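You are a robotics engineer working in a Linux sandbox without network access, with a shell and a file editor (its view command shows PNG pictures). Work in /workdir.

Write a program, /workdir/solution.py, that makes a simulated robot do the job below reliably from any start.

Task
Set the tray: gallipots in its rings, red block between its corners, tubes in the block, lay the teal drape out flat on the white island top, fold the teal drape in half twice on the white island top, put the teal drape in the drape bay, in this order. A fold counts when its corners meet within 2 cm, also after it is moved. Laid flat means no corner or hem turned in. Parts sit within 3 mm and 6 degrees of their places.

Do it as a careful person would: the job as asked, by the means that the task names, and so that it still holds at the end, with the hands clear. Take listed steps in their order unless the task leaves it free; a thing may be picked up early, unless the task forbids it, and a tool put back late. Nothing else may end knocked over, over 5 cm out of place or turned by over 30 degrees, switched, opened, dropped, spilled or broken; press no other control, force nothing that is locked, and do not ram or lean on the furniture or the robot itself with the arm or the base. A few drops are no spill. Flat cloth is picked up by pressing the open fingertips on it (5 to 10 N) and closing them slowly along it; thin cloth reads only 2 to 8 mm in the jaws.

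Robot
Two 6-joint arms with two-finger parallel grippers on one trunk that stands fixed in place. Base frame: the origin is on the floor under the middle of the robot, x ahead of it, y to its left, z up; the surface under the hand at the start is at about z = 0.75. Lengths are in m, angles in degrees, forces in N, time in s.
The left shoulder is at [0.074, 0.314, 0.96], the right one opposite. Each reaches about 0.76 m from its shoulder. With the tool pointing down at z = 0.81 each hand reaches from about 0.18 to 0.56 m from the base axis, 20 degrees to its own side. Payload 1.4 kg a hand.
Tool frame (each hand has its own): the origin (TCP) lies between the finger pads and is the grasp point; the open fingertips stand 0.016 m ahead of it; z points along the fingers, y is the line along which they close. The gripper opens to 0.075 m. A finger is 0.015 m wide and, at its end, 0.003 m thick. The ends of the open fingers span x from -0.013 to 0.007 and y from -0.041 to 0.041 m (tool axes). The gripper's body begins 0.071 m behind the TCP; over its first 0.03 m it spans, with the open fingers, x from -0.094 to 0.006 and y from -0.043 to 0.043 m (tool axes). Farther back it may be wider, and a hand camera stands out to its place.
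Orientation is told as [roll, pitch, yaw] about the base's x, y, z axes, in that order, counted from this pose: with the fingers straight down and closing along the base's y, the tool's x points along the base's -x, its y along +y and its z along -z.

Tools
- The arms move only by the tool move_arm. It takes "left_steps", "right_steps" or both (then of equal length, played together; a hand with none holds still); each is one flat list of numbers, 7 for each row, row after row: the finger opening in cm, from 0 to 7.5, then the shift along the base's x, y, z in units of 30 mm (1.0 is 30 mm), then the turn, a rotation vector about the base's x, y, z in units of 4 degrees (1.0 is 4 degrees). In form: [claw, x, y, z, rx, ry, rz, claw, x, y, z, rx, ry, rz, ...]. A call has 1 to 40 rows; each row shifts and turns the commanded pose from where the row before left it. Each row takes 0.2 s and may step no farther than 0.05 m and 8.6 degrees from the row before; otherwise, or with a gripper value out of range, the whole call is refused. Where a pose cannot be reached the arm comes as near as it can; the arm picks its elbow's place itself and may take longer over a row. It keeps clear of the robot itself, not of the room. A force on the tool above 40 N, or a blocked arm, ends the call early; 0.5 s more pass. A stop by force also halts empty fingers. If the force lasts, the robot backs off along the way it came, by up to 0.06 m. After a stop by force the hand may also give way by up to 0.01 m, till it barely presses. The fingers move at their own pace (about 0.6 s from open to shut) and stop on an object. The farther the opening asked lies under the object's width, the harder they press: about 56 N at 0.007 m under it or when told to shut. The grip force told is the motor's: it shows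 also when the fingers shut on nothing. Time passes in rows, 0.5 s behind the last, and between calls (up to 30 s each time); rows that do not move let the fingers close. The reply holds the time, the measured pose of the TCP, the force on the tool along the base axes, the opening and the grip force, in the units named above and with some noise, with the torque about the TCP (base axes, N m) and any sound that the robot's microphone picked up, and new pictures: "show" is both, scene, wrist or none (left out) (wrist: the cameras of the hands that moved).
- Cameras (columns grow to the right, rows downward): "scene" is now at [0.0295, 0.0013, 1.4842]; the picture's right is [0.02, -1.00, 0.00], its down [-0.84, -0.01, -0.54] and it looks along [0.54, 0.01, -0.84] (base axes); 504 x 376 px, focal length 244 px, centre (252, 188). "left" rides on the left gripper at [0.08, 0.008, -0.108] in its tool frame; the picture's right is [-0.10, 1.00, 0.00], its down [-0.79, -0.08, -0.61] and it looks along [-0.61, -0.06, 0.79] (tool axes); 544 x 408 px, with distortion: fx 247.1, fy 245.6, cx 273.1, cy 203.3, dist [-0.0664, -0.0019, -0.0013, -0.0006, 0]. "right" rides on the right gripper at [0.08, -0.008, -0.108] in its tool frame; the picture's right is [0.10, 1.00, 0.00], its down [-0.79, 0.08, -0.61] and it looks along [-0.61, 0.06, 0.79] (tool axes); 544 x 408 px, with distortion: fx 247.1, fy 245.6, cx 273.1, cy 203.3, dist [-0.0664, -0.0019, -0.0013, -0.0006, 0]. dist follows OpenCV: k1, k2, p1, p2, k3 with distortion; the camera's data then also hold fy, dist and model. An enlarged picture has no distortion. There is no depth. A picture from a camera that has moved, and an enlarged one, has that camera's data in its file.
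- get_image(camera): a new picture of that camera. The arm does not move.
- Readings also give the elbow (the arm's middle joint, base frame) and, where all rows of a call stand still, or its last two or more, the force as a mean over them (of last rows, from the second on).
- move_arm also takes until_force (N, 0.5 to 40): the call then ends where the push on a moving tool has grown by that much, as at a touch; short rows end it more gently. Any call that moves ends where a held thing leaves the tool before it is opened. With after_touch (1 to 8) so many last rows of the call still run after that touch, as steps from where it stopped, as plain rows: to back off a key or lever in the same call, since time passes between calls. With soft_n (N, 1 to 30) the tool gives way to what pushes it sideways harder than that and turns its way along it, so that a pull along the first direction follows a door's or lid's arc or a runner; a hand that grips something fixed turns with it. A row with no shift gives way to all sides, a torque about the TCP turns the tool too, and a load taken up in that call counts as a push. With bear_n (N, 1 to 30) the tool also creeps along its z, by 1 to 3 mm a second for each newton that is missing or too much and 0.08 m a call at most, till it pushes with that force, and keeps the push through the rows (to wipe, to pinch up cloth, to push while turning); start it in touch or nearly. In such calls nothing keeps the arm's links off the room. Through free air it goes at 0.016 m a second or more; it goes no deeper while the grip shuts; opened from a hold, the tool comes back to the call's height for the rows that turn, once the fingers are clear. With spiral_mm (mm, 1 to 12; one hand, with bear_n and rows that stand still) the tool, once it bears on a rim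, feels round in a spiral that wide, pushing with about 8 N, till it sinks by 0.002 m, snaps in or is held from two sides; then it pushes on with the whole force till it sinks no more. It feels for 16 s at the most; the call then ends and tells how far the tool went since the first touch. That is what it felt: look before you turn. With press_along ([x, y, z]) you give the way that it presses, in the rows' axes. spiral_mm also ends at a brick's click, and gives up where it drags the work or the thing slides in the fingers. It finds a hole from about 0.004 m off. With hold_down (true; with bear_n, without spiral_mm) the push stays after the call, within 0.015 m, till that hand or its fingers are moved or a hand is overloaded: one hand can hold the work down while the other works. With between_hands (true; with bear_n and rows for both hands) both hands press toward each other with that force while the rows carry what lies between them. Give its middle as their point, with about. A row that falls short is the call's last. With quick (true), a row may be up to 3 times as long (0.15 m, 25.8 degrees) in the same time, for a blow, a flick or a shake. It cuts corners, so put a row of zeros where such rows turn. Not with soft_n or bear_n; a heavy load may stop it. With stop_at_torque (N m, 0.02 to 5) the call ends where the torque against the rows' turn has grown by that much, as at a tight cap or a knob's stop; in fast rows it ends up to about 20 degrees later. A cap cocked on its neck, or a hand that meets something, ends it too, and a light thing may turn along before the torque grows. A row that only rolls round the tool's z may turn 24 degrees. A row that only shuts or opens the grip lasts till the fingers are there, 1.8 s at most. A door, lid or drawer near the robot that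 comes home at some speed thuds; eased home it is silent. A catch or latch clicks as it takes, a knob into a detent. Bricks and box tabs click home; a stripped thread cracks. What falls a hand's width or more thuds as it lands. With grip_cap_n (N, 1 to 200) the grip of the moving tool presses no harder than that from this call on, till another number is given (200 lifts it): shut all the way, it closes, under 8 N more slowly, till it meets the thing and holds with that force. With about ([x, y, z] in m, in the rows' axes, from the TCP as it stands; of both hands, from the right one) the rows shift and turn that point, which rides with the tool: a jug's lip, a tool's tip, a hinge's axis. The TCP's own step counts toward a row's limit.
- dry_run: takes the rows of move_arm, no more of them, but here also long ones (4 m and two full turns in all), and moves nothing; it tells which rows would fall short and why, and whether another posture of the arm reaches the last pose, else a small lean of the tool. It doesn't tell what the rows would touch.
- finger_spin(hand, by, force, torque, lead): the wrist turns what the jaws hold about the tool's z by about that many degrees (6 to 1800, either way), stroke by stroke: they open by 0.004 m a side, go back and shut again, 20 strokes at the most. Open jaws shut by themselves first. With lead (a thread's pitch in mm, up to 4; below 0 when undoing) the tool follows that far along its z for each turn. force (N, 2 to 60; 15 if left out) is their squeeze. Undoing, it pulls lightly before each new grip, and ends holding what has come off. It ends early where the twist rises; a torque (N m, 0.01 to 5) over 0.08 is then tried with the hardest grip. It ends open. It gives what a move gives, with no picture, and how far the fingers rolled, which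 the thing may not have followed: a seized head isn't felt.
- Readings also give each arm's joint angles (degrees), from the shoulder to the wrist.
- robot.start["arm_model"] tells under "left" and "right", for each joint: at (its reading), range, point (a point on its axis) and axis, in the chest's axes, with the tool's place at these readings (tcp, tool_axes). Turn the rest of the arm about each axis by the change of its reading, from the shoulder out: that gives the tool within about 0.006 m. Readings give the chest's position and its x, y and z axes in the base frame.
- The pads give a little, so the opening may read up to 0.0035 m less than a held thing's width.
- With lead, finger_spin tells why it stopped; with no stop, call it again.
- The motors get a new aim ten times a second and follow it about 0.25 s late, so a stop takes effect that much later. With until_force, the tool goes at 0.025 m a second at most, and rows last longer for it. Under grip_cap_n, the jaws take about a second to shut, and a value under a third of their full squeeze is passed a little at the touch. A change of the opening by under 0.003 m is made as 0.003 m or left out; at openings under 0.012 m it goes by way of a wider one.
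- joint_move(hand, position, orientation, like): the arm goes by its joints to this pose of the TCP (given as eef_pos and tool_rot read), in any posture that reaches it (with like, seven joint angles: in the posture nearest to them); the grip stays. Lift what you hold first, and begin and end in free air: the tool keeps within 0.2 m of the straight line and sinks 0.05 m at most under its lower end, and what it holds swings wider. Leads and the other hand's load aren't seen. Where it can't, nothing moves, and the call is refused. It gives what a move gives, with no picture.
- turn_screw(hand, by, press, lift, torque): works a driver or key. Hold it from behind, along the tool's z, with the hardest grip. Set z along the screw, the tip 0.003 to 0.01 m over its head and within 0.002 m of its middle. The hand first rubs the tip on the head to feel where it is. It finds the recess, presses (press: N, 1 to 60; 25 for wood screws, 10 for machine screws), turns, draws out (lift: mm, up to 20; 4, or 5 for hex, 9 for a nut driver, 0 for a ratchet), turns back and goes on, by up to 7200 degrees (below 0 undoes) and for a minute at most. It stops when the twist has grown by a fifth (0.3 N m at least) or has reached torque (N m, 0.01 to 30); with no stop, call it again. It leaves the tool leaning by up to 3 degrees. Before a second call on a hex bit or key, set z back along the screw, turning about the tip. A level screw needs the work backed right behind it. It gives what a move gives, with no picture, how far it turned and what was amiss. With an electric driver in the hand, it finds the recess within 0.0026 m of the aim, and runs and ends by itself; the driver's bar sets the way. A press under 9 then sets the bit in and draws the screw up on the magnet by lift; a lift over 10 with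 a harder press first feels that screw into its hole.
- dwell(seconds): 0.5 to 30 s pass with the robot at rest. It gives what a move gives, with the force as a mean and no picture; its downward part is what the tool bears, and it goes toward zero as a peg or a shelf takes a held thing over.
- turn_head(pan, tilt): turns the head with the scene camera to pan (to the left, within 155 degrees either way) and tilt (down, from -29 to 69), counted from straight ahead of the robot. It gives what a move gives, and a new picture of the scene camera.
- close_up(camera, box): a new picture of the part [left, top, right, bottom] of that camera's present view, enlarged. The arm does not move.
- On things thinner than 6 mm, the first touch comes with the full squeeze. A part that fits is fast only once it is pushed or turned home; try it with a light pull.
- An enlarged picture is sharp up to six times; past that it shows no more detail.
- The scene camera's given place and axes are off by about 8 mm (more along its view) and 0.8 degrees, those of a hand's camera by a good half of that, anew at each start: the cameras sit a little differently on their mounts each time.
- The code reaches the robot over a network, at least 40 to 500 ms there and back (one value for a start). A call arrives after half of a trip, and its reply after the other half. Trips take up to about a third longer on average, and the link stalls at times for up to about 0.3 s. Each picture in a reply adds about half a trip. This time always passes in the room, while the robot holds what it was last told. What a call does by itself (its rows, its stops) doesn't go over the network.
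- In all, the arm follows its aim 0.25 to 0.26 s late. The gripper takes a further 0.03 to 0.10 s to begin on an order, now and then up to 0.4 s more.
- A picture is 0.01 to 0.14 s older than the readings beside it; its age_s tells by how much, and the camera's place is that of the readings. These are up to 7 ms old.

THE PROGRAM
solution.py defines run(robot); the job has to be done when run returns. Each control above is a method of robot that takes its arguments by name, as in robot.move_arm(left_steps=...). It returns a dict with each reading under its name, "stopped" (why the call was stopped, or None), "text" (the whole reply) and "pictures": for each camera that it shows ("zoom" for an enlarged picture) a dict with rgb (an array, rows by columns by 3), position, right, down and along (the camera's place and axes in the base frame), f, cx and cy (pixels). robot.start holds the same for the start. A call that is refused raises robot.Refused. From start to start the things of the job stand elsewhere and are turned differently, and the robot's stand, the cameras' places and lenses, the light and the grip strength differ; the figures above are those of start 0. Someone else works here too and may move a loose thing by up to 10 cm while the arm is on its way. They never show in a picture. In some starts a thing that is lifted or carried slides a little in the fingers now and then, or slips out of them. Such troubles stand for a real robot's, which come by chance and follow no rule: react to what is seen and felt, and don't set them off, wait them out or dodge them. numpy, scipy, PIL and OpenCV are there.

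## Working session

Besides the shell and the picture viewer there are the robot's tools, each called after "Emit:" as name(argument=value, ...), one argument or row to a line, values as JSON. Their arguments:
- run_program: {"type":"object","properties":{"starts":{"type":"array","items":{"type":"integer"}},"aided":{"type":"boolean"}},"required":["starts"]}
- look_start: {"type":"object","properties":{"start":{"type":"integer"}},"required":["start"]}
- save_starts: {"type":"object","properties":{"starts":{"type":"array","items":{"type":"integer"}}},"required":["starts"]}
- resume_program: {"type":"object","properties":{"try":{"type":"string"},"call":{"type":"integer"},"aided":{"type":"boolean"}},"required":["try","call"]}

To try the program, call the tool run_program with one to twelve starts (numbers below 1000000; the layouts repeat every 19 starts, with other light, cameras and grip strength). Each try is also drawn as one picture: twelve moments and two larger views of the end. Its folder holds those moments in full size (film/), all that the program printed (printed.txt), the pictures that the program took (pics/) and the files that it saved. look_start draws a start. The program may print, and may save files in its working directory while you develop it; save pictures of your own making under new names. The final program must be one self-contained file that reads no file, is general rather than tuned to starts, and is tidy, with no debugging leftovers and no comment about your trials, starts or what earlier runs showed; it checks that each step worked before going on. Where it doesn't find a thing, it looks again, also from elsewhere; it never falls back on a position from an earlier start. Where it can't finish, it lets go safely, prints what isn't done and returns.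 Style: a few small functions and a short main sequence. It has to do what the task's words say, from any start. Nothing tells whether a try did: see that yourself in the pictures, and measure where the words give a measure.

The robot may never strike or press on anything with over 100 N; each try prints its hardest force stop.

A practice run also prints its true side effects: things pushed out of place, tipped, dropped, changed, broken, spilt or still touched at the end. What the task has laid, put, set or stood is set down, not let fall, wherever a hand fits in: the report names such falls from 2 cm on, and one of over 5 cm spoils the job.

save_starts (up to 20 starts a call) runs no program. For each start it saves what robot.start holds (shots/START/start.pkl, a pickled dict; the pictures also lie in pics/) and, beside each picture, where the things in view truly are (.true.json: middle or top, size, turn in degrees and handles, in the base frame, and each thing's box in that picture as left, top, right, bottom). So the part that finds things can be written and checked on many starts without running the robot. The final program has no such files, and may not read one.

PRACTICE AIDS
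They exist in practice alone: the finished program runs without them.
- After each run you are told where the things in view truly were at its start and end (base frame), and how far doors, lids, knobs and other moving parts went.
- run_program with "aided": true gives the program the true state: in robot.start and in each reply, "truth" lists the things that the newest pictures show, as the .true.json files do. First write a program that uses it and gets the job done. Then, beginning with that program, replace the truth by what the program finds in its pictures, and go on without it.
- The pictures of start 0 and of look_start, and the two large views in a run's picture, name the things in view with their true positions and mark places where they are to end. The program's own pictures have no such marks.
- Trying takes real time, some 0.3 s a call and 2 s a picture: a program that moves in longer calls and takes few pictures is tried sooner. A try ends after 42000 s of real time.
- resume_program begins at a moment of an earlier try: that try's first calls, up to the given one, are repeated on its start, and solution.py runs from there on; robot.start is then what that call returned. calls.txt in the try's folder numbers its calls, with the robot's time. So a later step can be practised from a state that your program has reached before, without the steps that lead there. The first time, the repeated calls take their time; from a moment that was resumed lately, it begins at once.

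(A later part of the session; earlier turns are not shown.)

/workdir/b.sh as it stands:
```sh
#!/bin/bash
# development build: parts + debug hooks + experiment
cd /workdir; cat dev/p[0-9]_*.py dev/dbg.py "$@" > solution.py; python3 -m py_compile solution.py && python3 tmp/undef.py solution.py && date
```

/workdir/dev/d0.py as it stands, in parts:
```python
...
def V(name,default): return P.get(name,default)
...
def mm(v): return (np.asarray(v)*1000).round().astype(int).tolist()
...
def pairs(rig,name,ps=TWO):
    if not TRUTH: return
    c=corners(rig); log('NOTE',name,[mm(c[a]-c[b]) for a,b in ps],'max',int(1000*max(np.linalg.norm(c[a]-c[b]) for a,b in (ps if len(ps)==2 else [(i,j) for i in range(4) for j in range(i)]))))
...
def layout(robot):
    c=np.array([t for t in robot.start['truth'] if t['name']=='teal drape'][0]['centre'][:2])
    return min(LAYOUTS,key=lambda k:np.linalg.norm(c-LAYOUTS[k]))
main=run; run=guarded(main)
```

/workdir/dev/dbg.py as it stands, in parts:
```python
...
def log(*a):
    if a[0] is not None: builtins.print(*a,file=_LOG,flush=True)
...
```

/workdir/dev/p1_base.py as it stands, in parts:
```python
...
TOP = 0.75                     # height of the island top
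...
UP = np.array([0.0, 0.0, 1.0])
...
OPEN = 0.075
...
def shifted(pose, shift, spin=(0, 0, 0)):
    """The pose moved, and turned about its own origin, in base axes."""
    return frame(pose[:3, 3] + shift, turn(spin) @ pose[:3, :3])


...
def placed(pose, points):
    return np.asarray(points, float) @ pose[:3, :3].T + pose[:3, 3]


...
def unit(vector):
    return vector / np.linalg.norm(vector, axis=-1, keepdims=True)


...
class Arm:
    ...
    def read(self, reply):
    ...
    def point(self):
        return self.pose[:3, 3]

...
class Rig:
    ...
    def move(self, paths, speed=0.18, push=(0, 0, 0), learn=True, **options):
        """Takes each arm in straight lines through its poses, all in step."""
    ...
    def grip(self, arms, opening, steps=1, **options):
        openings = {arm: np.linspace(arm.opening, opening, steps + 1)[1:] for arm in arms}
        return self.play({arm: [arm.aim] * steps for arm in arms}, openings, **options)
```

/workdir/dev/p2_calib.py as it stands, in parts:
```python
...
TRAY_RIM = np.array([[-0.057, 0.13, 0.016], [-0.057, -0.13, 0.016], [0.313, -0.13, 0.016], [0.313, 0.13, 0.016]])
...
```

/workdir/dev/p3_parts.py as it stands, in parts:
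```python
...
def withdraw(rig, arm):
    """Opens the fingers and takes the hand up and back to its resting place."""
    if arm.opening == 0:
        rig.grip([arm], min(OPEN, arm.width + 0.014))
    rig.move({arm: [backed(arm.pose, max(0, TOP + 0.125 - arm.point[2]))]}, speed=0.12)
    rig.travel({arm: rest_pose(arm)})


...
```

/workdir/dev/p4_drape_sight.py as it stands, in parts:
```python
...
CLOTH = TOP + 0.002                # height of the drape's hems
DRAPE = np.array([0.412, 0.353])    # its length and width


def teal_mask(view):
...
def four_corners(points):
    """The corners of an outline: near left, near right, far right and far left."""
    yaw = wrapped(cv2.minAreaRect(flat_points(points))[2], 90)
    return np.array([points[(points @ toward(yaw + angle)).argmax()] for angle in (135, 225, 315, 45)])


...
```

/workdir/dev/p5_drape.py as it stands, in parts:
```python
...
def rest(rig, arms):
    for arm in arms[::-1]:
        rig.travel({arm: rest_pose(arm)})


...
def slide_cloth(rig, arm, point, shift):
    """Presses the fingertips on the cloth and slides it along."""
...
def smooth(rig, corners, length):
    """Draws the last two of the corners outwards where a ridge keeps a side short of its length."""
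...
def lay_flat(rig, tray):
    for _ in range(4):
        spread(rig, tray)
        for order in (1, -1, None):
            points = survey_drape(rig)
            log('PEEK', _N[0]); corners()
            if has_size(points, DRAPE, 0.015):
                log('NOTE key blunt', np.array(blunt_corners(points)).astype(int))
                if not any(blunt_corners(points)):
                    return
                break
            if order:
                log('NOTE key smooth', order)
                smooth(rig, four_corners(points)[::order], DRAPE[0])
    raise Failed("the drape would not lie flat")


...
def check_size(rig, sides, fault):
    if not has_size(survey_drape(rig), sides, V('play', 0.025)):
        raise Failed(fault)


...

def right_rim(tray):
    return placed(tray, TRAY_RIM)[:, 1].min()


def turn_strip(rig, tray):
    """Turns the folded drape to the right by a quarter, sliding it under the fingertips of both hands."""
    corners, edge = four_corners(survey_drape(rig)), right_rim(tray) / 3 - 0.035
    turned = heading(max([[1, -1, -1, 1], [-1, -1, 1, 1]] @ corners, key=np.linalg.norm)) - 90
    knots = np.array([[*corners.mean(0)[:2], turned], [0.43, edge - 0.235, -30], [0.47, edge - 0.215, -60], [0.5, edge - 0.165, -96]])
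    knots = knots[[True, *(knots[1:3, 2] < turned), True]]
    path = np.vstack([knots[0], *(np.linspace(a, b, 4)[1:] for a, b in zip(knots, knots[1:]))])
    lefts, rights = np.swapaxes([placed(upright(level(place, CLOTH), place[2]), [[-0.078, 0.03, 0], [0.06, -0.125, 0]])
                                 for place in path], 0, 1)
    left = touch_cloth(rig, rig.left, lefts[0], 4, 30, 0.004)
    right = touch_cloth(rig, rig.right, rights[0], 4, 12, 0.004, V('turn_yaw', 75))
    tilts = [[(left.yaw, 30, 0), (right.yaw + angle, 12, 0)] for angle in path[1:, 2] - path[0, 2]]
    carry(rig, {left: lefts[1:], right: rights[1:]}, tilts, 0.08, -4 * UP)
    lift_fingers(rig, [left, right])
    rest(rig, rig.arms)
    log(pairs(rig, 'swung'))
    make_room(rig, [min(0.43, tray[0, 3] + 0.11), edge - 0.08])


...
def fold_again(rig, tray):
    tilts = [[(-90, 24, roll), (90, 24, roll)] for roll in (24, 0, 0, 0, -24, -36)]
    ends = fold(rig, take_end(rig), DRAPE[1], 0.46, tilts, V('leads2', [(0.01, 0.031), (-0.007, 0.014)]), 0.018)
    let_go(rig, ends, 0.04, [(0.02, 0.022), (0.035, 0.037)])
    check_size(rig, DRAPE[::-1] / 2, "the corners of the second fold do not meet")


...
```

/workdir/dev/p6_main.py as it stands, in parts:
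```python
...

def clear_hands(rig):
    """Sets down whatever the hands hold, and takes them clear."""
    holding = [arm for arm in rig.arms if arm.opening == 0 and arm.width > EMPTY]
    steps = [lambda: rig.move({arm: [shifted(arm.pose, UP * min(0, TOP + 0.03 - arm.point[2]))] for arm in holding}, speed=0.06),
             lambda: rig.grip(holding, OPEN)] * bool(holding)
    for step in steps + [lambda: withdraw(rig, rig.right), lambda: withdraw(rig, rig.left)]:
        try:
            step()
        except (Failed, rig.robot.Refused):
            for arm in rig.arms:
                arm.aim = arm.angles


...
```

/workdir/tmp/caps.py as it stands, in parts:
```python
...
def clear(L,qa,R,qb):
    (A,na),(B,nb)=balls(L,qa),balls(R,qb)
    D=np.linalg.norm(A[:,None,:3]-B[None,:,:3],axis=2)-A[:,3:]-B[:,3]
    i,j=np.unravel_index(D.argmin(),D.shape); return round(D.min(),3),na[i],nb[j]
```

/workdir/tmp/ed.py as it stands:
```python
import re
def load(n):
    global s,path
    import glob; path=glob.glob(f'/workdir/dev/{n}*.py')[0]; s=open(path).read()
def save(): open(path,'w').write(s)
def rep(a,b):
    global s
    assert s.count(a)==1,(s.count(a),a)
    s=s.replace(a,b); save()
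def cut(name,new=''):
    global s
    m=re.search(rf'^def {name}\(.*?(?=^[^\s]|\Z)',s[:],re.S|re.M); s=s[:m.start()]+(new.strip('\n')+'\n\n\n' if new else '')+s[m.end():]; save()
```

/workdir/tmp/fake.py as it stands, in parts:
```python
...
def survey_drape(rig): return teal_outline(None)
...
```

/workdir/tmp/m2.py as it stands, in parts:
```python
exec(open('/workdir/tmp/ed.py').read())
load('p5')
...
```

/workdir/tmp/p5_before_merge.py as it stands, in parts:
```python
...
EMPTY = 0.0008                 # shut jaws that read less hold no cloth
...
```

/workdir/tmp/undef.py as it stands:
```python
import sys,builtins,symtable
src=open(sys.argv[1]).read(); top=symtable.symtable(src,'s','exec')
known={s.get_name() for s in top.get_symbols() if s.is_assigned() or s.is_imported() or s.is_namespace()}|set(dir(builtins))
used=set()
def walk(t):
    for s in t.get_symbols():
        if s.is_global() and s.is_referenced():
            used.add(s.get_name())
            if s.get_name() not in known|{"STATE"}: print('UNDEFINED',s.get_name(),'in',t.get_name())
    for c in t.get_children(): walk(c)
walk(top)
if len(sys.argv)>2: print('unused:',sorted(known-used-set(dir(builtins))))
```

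```bash
cd /workdir && cat dev/p1_base.py
```

```text
"""Sets the transfer tray, then spreads the teal drape, folds it twice and lays it in its bay."""
import cv2
import numpy as np
from scipy.optimize import least_squares
from scipy.spatial.transform import Rotation

TOP = 0.75                     # height of the island top
FLOOR = TOP + 0.004            # height of the tray's floor
UP = np.array([0.0, 0.0, 1.0])
FINGERS_DOWN = np.diag([-1.0, 1.0, -1.0])
OPEN = 0.075


class Failed(Exception):
    """A step did not work, and trying again has not helped."""


class Slipped(Failed):
    """A thing has left its place or the fingers; the step can begin again."""


# ---------------------------------------------------------------- geometry

def turn(vector):
    return cv2.Rodrigues(np.asarray(vector, float))[0]


def turn_between(a, b):
    return Rotation.from_matrix(b[:3, :3] @ a[:3, :3].T).as_rotvec()


def frame(origin, axes=np.eye(3)):
    pose = np.eye(4)
    pose[:3, :3], pose[:3, 3] = axes, origin
    return pose


def shifted(pose, shift, spin=(0, 0, 0)):
    """The pose moved, and turned about its own origin, in base axes."""
    return frame(pose[:3, 3] + shift, turn(spin) @ pose[:3, :3])


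def gap(a, b):
    return np.r_[b[:3, 3] - a[:3, 3], turn_between(a, b)]


def placed(pose, points):
    return np.asarray(points, float) @ pose[:3, :3].T + pose[:3, 3]


def level(xy, z):
    return np.array([xy[0], xy[1], z])


def unit(vector):
    return vector / np.linalg.norm(vector, axis=-1, keepdims=True)


def heading(vector):
    return np.degrees(np.arctan2(vector[1], vector[0]))


def toward(yaw):
    return np.array([np.cos(np.radians(yaw)), np.sin(np.radians(yaw)), 0.0])


def wrapped(angle, period=360):
    return (angle + period / 2) % period - period / 2


def hand_pose(point, yaw, lean=0.0):
    """Tool pose with a level closing line, the fingers leaning towards yaw."""
    return frame(point, turn(UP * np.radians(yaw)) @ turn([0, -np.radians(lean), 0]) @ FINGERS_DOWN)


class View:
    """A picture with its camera: `told` is the camera's pose as read, `pose` the corrected one."""

    def __init__(self, picture, correct, cast):
        axes = np.stack([picture["right"], picture["down"], picture["along"]], axis=1)
        self.told = frame(picture["position"], Rotation.from_matrix(axes).as_matrix())
        self.correct = correct
        self.refresh()
        self.lens = np.array([[picture["f"], 0, picture["cx"] - 0.5],
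                              [0, picture.get("fy", picture["f"]), picture["cy"] - 0.5], [0, 0, 1]])
        self.dist = np.array(picture.get("dist", np.zeros(5)), float)
        self.rgb = (picture["rgb"] / cast).astype(np.float32)
        self.size = np.array(self.rgb.shape[1::-1])

    def refresh(self):
        self.pose = self.correct(self.told)

    @property
    def origin(self):
        return self.pose[:3, 3]

    def project(self, points):
        local = placed(np.linalg.inv(self.pose), points)
        flat = local[..., :2] / np.maximum(local[..., 2:], 1e-3)
        x, y = np.moveaxis(np.clip(flat, -1.6, 1.6), -1, 0)
        k1, k2, p1, p2, k3 = self.dist
        r2 = x * x + y * y
        k = 1 + r2 * (k1 + r2 * (k2 + r2 * k3))
        bent = [x * k + 2 * p1 * x * y + p2 * (r2 + 2 * x * x), y * k + 2 * p2 * x * y + p1 * (r2 + 2 * y * y)]
        return np.stack(bent, axis=-1) * self.lens.diagonal()[:2] + self.lens[:2, 2]

    def local_rays(self, pixels):
        pixels = np.asarray(pixels, float).reshape(-1, 1, 2)
        if not len(pixels):
            return np.zeros((0, 3))
        flat = cv2.undistortPointsIter(pixels, self.lens, self.dist, None, None, (3, 20, 1e-6))[:, 0]
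        return np.c_[flat, np.ones(len(flat))]

    def rays(self, pixels):
        return self.local_rays(pixels) @ self.pose[:3, :3].T

    def on_level(self, pixels, z):
        return meet_level(self.origin, self.rays(pixels), z)

    def shows(self, pixels, margin=3):
        return np.all((pixels > margin) & (pixels < self.size - 1 - margin), axis=-1)

    def sample(self, image, points):
        return sample(image, self.project(points))


def meet_level(origin, rays, z):
    return origin + rays * ((z - origin[2]) / np.minimum(rays[:, 2], -1e-6))[:, None]


def sample(image, pixels):
    """Image values at fractional pixels, which come as rows by columns by 2."""
    pixels = pixels.astype(np.float32)
    return cv2.remap(image, pixels[..., 0], pixels[..., 1], cv2.INTER_LINEAR, borderMode=cv2.BORDER_REPLICATE)


def colour_cast(rgb):
    """A camera's colour cast, judged from the lighter ones of the pixels that are nearly grey."""
    some = rgb[::4, ::4].reshape(-1, 3).astype(float)
    some = some[(some.max(1) < 250) & (some.min(1) > 0.55 * some.max(1)) & (some.min(1) > 50)]
    if len(some) < 200:
        return np.ones(3)
    some = some[some[:, 0] >= np.median(some[:, 0])]
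    return np.median(some / some.mean(1, keepdims=True), axis=0)


# ---------------------------------------------------------------- arms

JOINTS = [0, 1, 3, 4, 5, 6]                                    # the third reading is no joint
FRICTION = np.radians([0.2, 0.55, 0.45, 0.45, 0.4, 0.35])      # how far a moving joint trails its aim
STIFFNESS = np.array([80.0, 80, 80, 20, 10, 10])               # N m / rad
SAG = 0.00015                                                  # m / N by which the arm bends unread
ELBOW_BENT = np.radians(27)
STAND = np.array([0.176, 0.44, 0.858])                          # the arms keep out of this box round the robot
HAND_BALLS = np.array([[0.08, 0, -0.108, 0.026], [0.03, 0, -0.14, 0.015],          # camera and its rod
                       [-0.044, 0.018, -0.112, 0.046], [-0.044, -0.018, -0.112, 0.046],
                       [-0.01, 0.042, -0.09, 0.018], [-0.01, -0.042, -0.09, 0.018], [-0.03, 0, -0.06, 0.035]])
LINK_RADII = (0.06, 0.045, 0.04, 0.04)
NO_BALLS = np.zeros((0, 4))


class Arm:
    """Kinematics of one arm, with the errors of its joint readings and of its camera's mount."""

    def __init__(self, side, start):
        model, chest = start["arm_model"][side], np.array(start["chest position"])
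        self.side = side
        self.zero = np.radians(model["at"])[JOINTS]
        self.limits = np.radians(model["range"])[JOINTS] + np.radians([4, -4])
        self.limits[2, 0] = ELBOW_BENT
        self.points = np.array(model["point"])[JOINTS] + chest
        self.axes = unit(np.array(model["axis"])[JOINTS])
        self.tool = frame(model["tcp"] + chest, Rotation.from_matrix(np.transpose(model["tool_axes"])).as_matrix())
        self.offsets, self.mount = np.zeros(6), np.zeros(6)
        self.lead = np.array([-FRICTION, FRICTION])   # aim minus angle, turning down and up
        self.way = np.zeros(6)
        self.obstacles = NO_BALLS
        self.read(start)
        self.aim, self.opening = self.angles, OPEN

    def read(self, reply):
        axes = Rotation.from_euler("xyz", reply[self.side + "_tool_rot"], degrees=True).as_matrix()
        told = frame(reply[self.side + "_eef_pos"], axes @ FINGERS_DOWN)
        self.angles = np.radians(reply[self.side + "_joint angles"])[JOINTS]
        pose, jacobian = self.forward(self.angles)
        weight = np.array([1, 1, 1, 0.1, 0.1, 0.1])
        self.angles = self.angles + damped_solve(jacobian * weight[:, None], gap(pose, told) * weight, 0.05)
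        self.told = told
        self.width = reply[self.side + "_width"]
        self.force = np.array(reply[self.side + "_contact_force"])

    def chain(self, angles):
        """The joints' points and axes, and the tool's pose, at these joint angles."""
        chain, points, axes = np.eye(4), [], []
        for point, axis, angle in zip(self.points, self.axes, angles - self.zero):
            points.append(placed(chain, point))
            axes.append(chain[:3, :3] @ axis)
            spin = turn(axis * angle)
            chain = chain @ frame(point - spin @ point, spin)
        return np.array(points), np.array(axes), chain @ self.tool

    def forward(self, angles):
        """Tool pose and Jacobian at these joint angles."""
        points, axes, pose = self.chain(angles)
        return pose, np.vstack([np.cross(axes, pose[:3, 3] - points).T, axes.T])

    def hull(self, angles):
        """Balls, as x, y, z and radius, that cover the hand and then the arm."""
        points, _, pose = self.chain(angles)
        links = [np.c_[np.linspace(a, b, 7), np.full(7, radius)]
                 for a, b, radius in zip(points[1:], points[2:], LINK_RADII)]
        return np.vstack([np.c_[placed(pose, HAND_BALLS[:, :3]), HAND_BALLS[:, 3]], *links])

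    def solve(self, pose, angles=None):
        """Joint readings that put the tool at this true pose, and whether they reach it."""
        if angles is None:
            swing = np.radians(self.bearing(pose[:3, 3])) * self.axes[0, 2]
            angles = np.r_[swing, np.radians([25, 95, 50, 90, 0])]
        weight, miss = np.array([1, 1, 1, 0.2, 0.2, 0.2]), 0
        for _ in range(30):
            now, jacobian = self.forward(angles + self.offsets)
            error = gap(now, pose) * weight
            if np.linalg.norm(error) < 5e-5 or abs(miss - np.linalg.norm(error)) < 0.01 * miss:
                break
            miss = np.linalg.norm(error)
            step = damped_solve(jacobian * weight[:, None], error, 0.01)
            angles = np.clip(angles + step * min(1, 0.4 / np.abs(step).max()), *self.limits.T)
        return angles, np.linalg.norm(error) < 1e-3

    def strain(self, pose, other=NO_BALLS, force=0):
        """How awkward a pose is: infinite where it is out of reach or the hand has no room."""
        angles, found = self.solve(pose)
        if not found or np.any(np.abs(angles[:, None] - self.limits) < 0.05) or self.room(angles, force) < 0:
            return np.inf
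        crowding = max(0, 0.045 - ball_gap(self.hull(angles + self.offsets), other))
        return max(0, 50 - np.degrees(angles[2])) + 3000 * crowding

    def reaches(self, *poses):
        return all(self.strain(pose) < np.inf for pose in poses)

    def room(self, angles, force=0):
        """The hand's distance from the robot's stand, from the island and from what stands on it."""
        aim = angles + self.yielding(angles, -UP * force) if force else angles
        told, true = self.hull(aim)[:len(HAND_BALLS)], self.hull(angles + self.offsets)
        stand = (np.abs(told[:, :3]) - told[:, 3:] - STAND).max(1).min()
        return min(stand, (true[:, 2] - true[:, 3]).min() - TOP - 0.006, ball_gap(true, self.obstacles))

    def yielding(self, angles, push):
        """How far the joints' aims have to lie beyond their angles for the tool to push so."""
        return self.forward(angles)[1][:3].T @ push / STIFFNESS

    def bearing(self, point):
        return heading(point - self.points[0])

    def true_tool(self, angles, told, offsets):
        return self.forward(angles + offsets)[0] @ np.linalg.inv(self.forward(angles)[0]) @ told

    @property
    def pose(self):
        return self.true_tool(self.angles, self.told, self.offsets)

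    @property
    def point(self):
        return self.pose[:3, 3]

    def correct_by(self, shift):
        """Takes it that the tool truly lies shifted by so much from where it was thought to be."""
        self.offsets = self.offsets + damped_solve(self.forward(self.angles)[1], np.r_[shift, 0, 0, 0], 0.02)

    def camera_correction(self):
        """A function from the camera's told pose to its true one, for the present posture."""
        angles, told = self.angles, self.told

        def correct(camera, errors=None):
            errors = np.r_[self.offsets, self.mount] if errors is None else errors
            on_tool = shifted(np.linalg.inv(told) @ camera, errors[6:9], errors[9:])
            return self.true_tool(angles, told, errors[:6]) @ on_tool
        return correct

    def aims(self, poses, push):
        """Joint aims that follow the poses, leading friction and pushing with the given force."""
        angles, aims = self.angles, []
        for pose in poses:
            before, angles = angles, self.solve(pose, angles)[0]
            if np.linalg.norm(self.forward(angles + self.offsets)[0][:3, 3] - pose[:3, 3]) > 0.01:
                raise Failed(f"a place is out of the {self.side} arm's reach")
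            self.way = np.clip(self.way + (angles - before) / np.radians(0.06), -1, 1)
            lead = (self.lead[0] * (1 - self.way) + self.lead[1] * (1 + self.way)) / 2
            aims.append(angles + lead + self.yielding(angles, push))
        self.goal = angles
        return aims

    def learn_lead(self):
        self.aim = self.angles + np.clip(self.aim - self.angles, -0.035, 0.035)
        short = np.clip(self.goal - self.angles, -0.01, 0.01) * 0.6
        self.lead += np.outer([1, 0], short * (self.way < -0.5)) + np.outer([0, 1], short * (self.way > 0.5))
        self.lead = np.clip(self.lead, np.array([-3 * FRICTION, -FRICTION]), np.array([FRICTION, 3 * FRICTION]))

    def row(self, aim, opening):
        step = gap(self.forward(self.aim)[0], self.forward(aim)[0])
        self.aim = aim
        return [opening * 100, *(step[:3] / 0.03), *(np.degrees(step[3:]) / 4)]


def ball_gap(some, others):
    gaps = np.linalg.norm(some[:, None, :3] - others[:, :3], axis=2) - some[:, 3:] - others[:, 3]
    return gaps.min(initial=1.0)


def damped_solve(matrix, wanted, damping):
    return matrix.T @ np.linalg.solve(matrix @ matrix.T + damping ** 2 * np.eye(len(wanted)), wanted)


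def steps_needed(a, b, shift, degrees):
    step = gap(a, b)
    return max(1, int(np.ceil(max(np.linalg.norm(step[:3]) / shift, np.degrees(np.linalg.norm(step[3:])) / degrees))))


class Rig:
    """The robot: moves its arms along true poses and takes pictures with corrected cameras."""

    def __init__(self, robot):
        self.robot = robot
        self.left, self.right = self.arms = [Arm(side, robot.start) for side in ("left", "right")]
        self.head_errors = np.zeros(6)
        self.casts = {camera: colour_cast(picture["rgb"]) for camera, picture in robot.start["pictures"].items()}
        self.scene = self.view(robot.start["pictures"]["scene"])
        self.eyes = {arm: (self.view(robot.start["pictures"][arm.side], arm), arm.pose) for arm in self.arms}

    def other(self, arm):
        return self.right if arm is self.left else self.left

    def hull_beside(self, arm):
        other = self.other(arm)
        return other.hull(other.angles + other.offsets)

    def view(self, picture, arm=None):
        if arm:
            return View(picture, arm.camera_correction(), self.casts[arm.side])
        return View(picture, self.correct_head, self.casts["scene"])

    def correct_head(self, camera, errors=None):
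        errors = self.head_errors if errors is None else errors
        return camera @ frame(errors[:3], turn(errors[3:]))

    def call(self, tool, **arguments):
        reply = getattr(self.robot, tool)(**arguments)
        for arm in self.arms:
            if arm.side + "_eef_pos" in reply:
                arm.read(reply)
        return reply

    def look(self, arm=None):
        """A whole picture from this arm's camera, or from the head's."""
        camera = arm.side if arm else "scene"
        view = self.view(self.call("get_image", camera=camera)["pictures"][camera], arm)
        if not arm:
            self.scene = view
        return view

    def zoom(self, points, arm=None):
        """A picture from this arm's camera, or from the head's, enlarged to hold these points."""
        whole = self.scene
        if arm:
            whole, hand = self.eyes[arm]
            points = placed(hand @ np.linalg.inv(arm.pose), points)
        pixels, size = whole.project(points), whole.size
        half = size / 2 * np.clip((np.ptp(pixels, axis=0) / size).max(), 1 / 6, 1)
        middle = np.clip((pixels.min(0) + pixels.max(0)) / 2, half, size - half)
        box = [int(round(edge)) for edge in (*(middle - half), *(middle + half))]
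        return self.view(self.call("close_up", camera=arm.side if arm else "scene", box=box)["pictures"]["zoom"], arm)

    def play(self, aims, openings=None, **options):
        """Sends the arms through joint aims; returns why they were stopped, or None."""
        if self.clearance(aims) < 0.008:
            raise Failed("the arms would get in each other's way")
        rows, longest = {arm: [] for arm in aims}, (0.14, 24) if options.get("quick") else (0.047, 8)
        for index in range(len(next(iter(aims.values())))):
            ends = {arm: (arm.aim, aims[arm][index]) for arm in aims}
            parts = max(steps_needed(arm.forward(a)[0], arm.forward(b)[0], *longest) for arm, (a, b) in ends.items())
            for arm, (a, b) in ends.items():
                opening = openings[arm][index] if openings else arm.opening
                rows[arm] += [arm.row(a + (b - a) * (part + 1) / parts, opening) for part in range(parts)]
                arm.opening = opening
        for first in range(0, len(next(iter(rows.values()))), 40):
            steps = {arm.side + "_steps": np.ravel(rows[arm][first:first + 40]).tolist() for arm in aims}
            reply = self.call("move_arm", **steps, **options)
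            halted = [arm for arm in aims if reply["stopped"] or f"{arm.side} hand out of reach" in reply["text"]]
            for arm in halted:
                arm.aim, arm.way = arm.angles, np.zeros(6)
            if halted:
                return reply["stopped"] or "out of reach"
        return None

    def clearance(self, aims):
        """How near the arms come to each other on their way through these joint aims."""
        count = len(next(iter(aims.values())))
        hulls = [[arm.hull(angles + arm.offsets) for angles in aims.get(arm, [arm.angles] * count)] for arm in self.arms]
        return min(map(ball_gap, *hulls))

    def move(self, paths, speed=0.18, push=(0, 0, 0), learn=True, **options):
        """Takes each arm in straight lines through its poses, all in step."""
        last, poses = {arm: arm.pose for arm in paths}, {arm: [] for arm in paths}
        for index in range(len(next(iter(paths.values())))):
            count = max(steps_needed(last[arm], paths[arm][index], speed * 0.2, 7.5) for arm in paths)
            for arm in paths:
                step = gap(last[arm], paths[arm][index])
                poses[arm] += [shifted(last[arm], step[:3] * part, step[3:] * part)
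                               for part in np.arange(1, count + 1) / count]
                last[arm] = paths[arm][index]
        stopped = self.play({arm: arm.aims(poses[arm], np.array(push)) for arm in paths}, **options)
        if learn and not stopped and not np.any(push):
            for arm in paths:
                arm.learn_lead()
        return stopped

    def travel(self, goals, **options):
        """Swings each arm through the free air to its pose, round its own base and evenly in height."""
        if not all(arm.solve(pose)[1] for arm, pose in goals.items()):
            raise Failed("a place is out of reach")
        ends = {arm: (arm.angles, arm.solve(pose)[0]) for arm, pose in goals.items()}
        count = max(max(steps_needed(arm.pose, goals[arm], 0.033, 5.5), int(np.abs(b - a).max() / 0.11))
                    for arm, (a, b) in ends.items())
        paths = {arm: [arm.forward(angles + arm.offsets)[0] for angles in np.linspace(a, b, count + 1)[1:]]
                 for arm, (a, b) in ends.items()}
        for arm, path in paths.items():
            for pose, z in zip(path, np.linspace(arm.point[2], path[-1][2, 3], count + 1)[1:]):
                pose[2, 3] = z
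        return self.move(paths, speed=0.23, **options)

    def settle(self, poses, within=0.001, tries=4):
        """Repeats a move until friction leaves the tools no farther off than that."""
        for _ in range(tries):
            off = {arm: [pose] for arm, pose in poses.items() if np.linalg.norm(pose[:3, 3] - arm.point) > within}
            if not off or self.move(off):
                break

    def press(self, arm, pose, force):
        """Presses on a surface that is expected at this pose; returns how much lower it was felt."""
        self.move({arm: [shifted(pose, UP * 0.012)]}, speed=0.1)
        stages = [(0.009, 0), (0.006, 0), (0.003, 0), (0, 0), (0, 1 / 3), (0, 2 / 3), (0, 1)]
        self.play({arm: [arm.aims([shifted(pose, UP * z)], -UP * force * part)[0] for z, part in stages]})
        lower = pose[2, 3] - arm.point[2] - force * SAG
        arm.correct_by(UP * lower)
        return lower

    def feel_top(self, arm, pose, force):
        """Presses till the surface is felt where it is expected."""
        for _ in range(3):
            if abs(self.press(arm, pose, force)) < 0.004:
                return

    def grip(self, arms, opening, steps=1, **options):
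        openings = {arm: np.linspace(arm.opening, opening, steps + 1)[1:] for arm in arms}
        return self.play({arm: [arm.aim] * steps for arm in arms}, openings, **options)
```

```bash
cd /workdir && cat > tmp/e.py <<'EOF'
exec(open('/workdir/tmp/ed.py').read())
load('p5')
rep('''    log(pairs(rig, 'swung'))
    make_room(rig, [min(0.43, tray[0, 3] + 0.11), edge - 0.08])
''','')
cut('make_room','''
def make_room(rig, tray):
    """Slides the turned strip away, so that both hands fit in at its near end."""
    corners = four_corners(survey_drape(rig))
    shift = [min(0.43, tray[0, 3] + 0.11) - corners[:2, 0].min(), left_bound(tray) - 0.085 - corners[0, 1], 0]
    slide_cloth(rig, rig.right, corners.mean(0) + [V('ahead', 0.03), 0, 0], shift)
    rest(rig, [rig.right])
    draw_out(rig, *four_corners(survey_drape(rig))[:3], STRIP[1])
    check_size(rig, STRIP, "the first fold came apart as the drape was turned")
''')
cut('right_rim','''
def left_bound(tray):
    """How far to the left the folded drape may swing, well clear of the tray and within both hands' reach."""
    return placed(tray, TRAY_RIM)[:, 1].min() / 3 - 0.035
''')
rep("right_rim(tray) / 3 - 0.035\n    turned","left_bound(tray)\n    turned")
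cut('smooth','''
def draw_out(rig, other, end, beside, length):
    """Draws the corner at the end of a side outwards if a ridge keeps that side short of its length."""
    way, short = unit(end - other), length - np.linalg.norm(end - other)
    if short > 0.012:
        log('NOTE key draw', mm(short))
        slide_cloth(rig, rig.right, end - way * 0.06 + unit(beside - end) * 0.045, way * min(short - 0.004, 0.05))
        rest(rig, [rig.right])
''')
rep('''                smooth(rig, four_corners(points)[::order], DRAPE[0])
''','''                for side in ([0, 3, 2], [1, 2, 3]):
                    draw_out(rig, *four_corners(points)[::order][side], DRAPE[0])
''')
rep("    tilts = [[(-90, 24","    make_room(rig, tray)\n    tilts = [[(-90, 24")
load('p4')
rep('''# its length and width
''','''# its length and width
STRIP = np.array([0.362, 0.199])    # the same once it is folded and turned
''')
load('p6')
cut('clear_hands','''
def set_down(rig):
    holding = [arm for arm in rig.arms if arm.opening == 0 and arm.width > EMPTY]
    if holding:
        rig.move({arm: [shifted(arm.pose, UP * min(0, TOP + 0.028 - arm.point[2]))] for arm in holding}, 0.06, until_force=15)
        rig.grip(holding, min(OPEN, holding[0].width + 0.04), 2)


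def clear_hands(rig):
    """Sets down whatever the hands hold, and takes them clear."""
    for step in (lambda: set_down(rig), lambda: withdraw(rig, rig.right), lambda: withdraw(rig, rig.left)):
        try:
            step()
        except (Failed, rig.robot.Refused):
            for arm in rig.arms:
                arm.aim = arm.angles
''')
EOF
python3 tmp/e.py && cat > dev/e44.py <<'EOF'
P['play']=0.04
@guarded
def run(robot):
    if layout(robot)%2: P.update(ahead=0.0)
    log('NOTE key V',len(P)); main(robot)
EOF
./b.sh dev/d0.py dev/e44.py
```

```text
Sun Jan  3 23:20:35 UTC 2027
```

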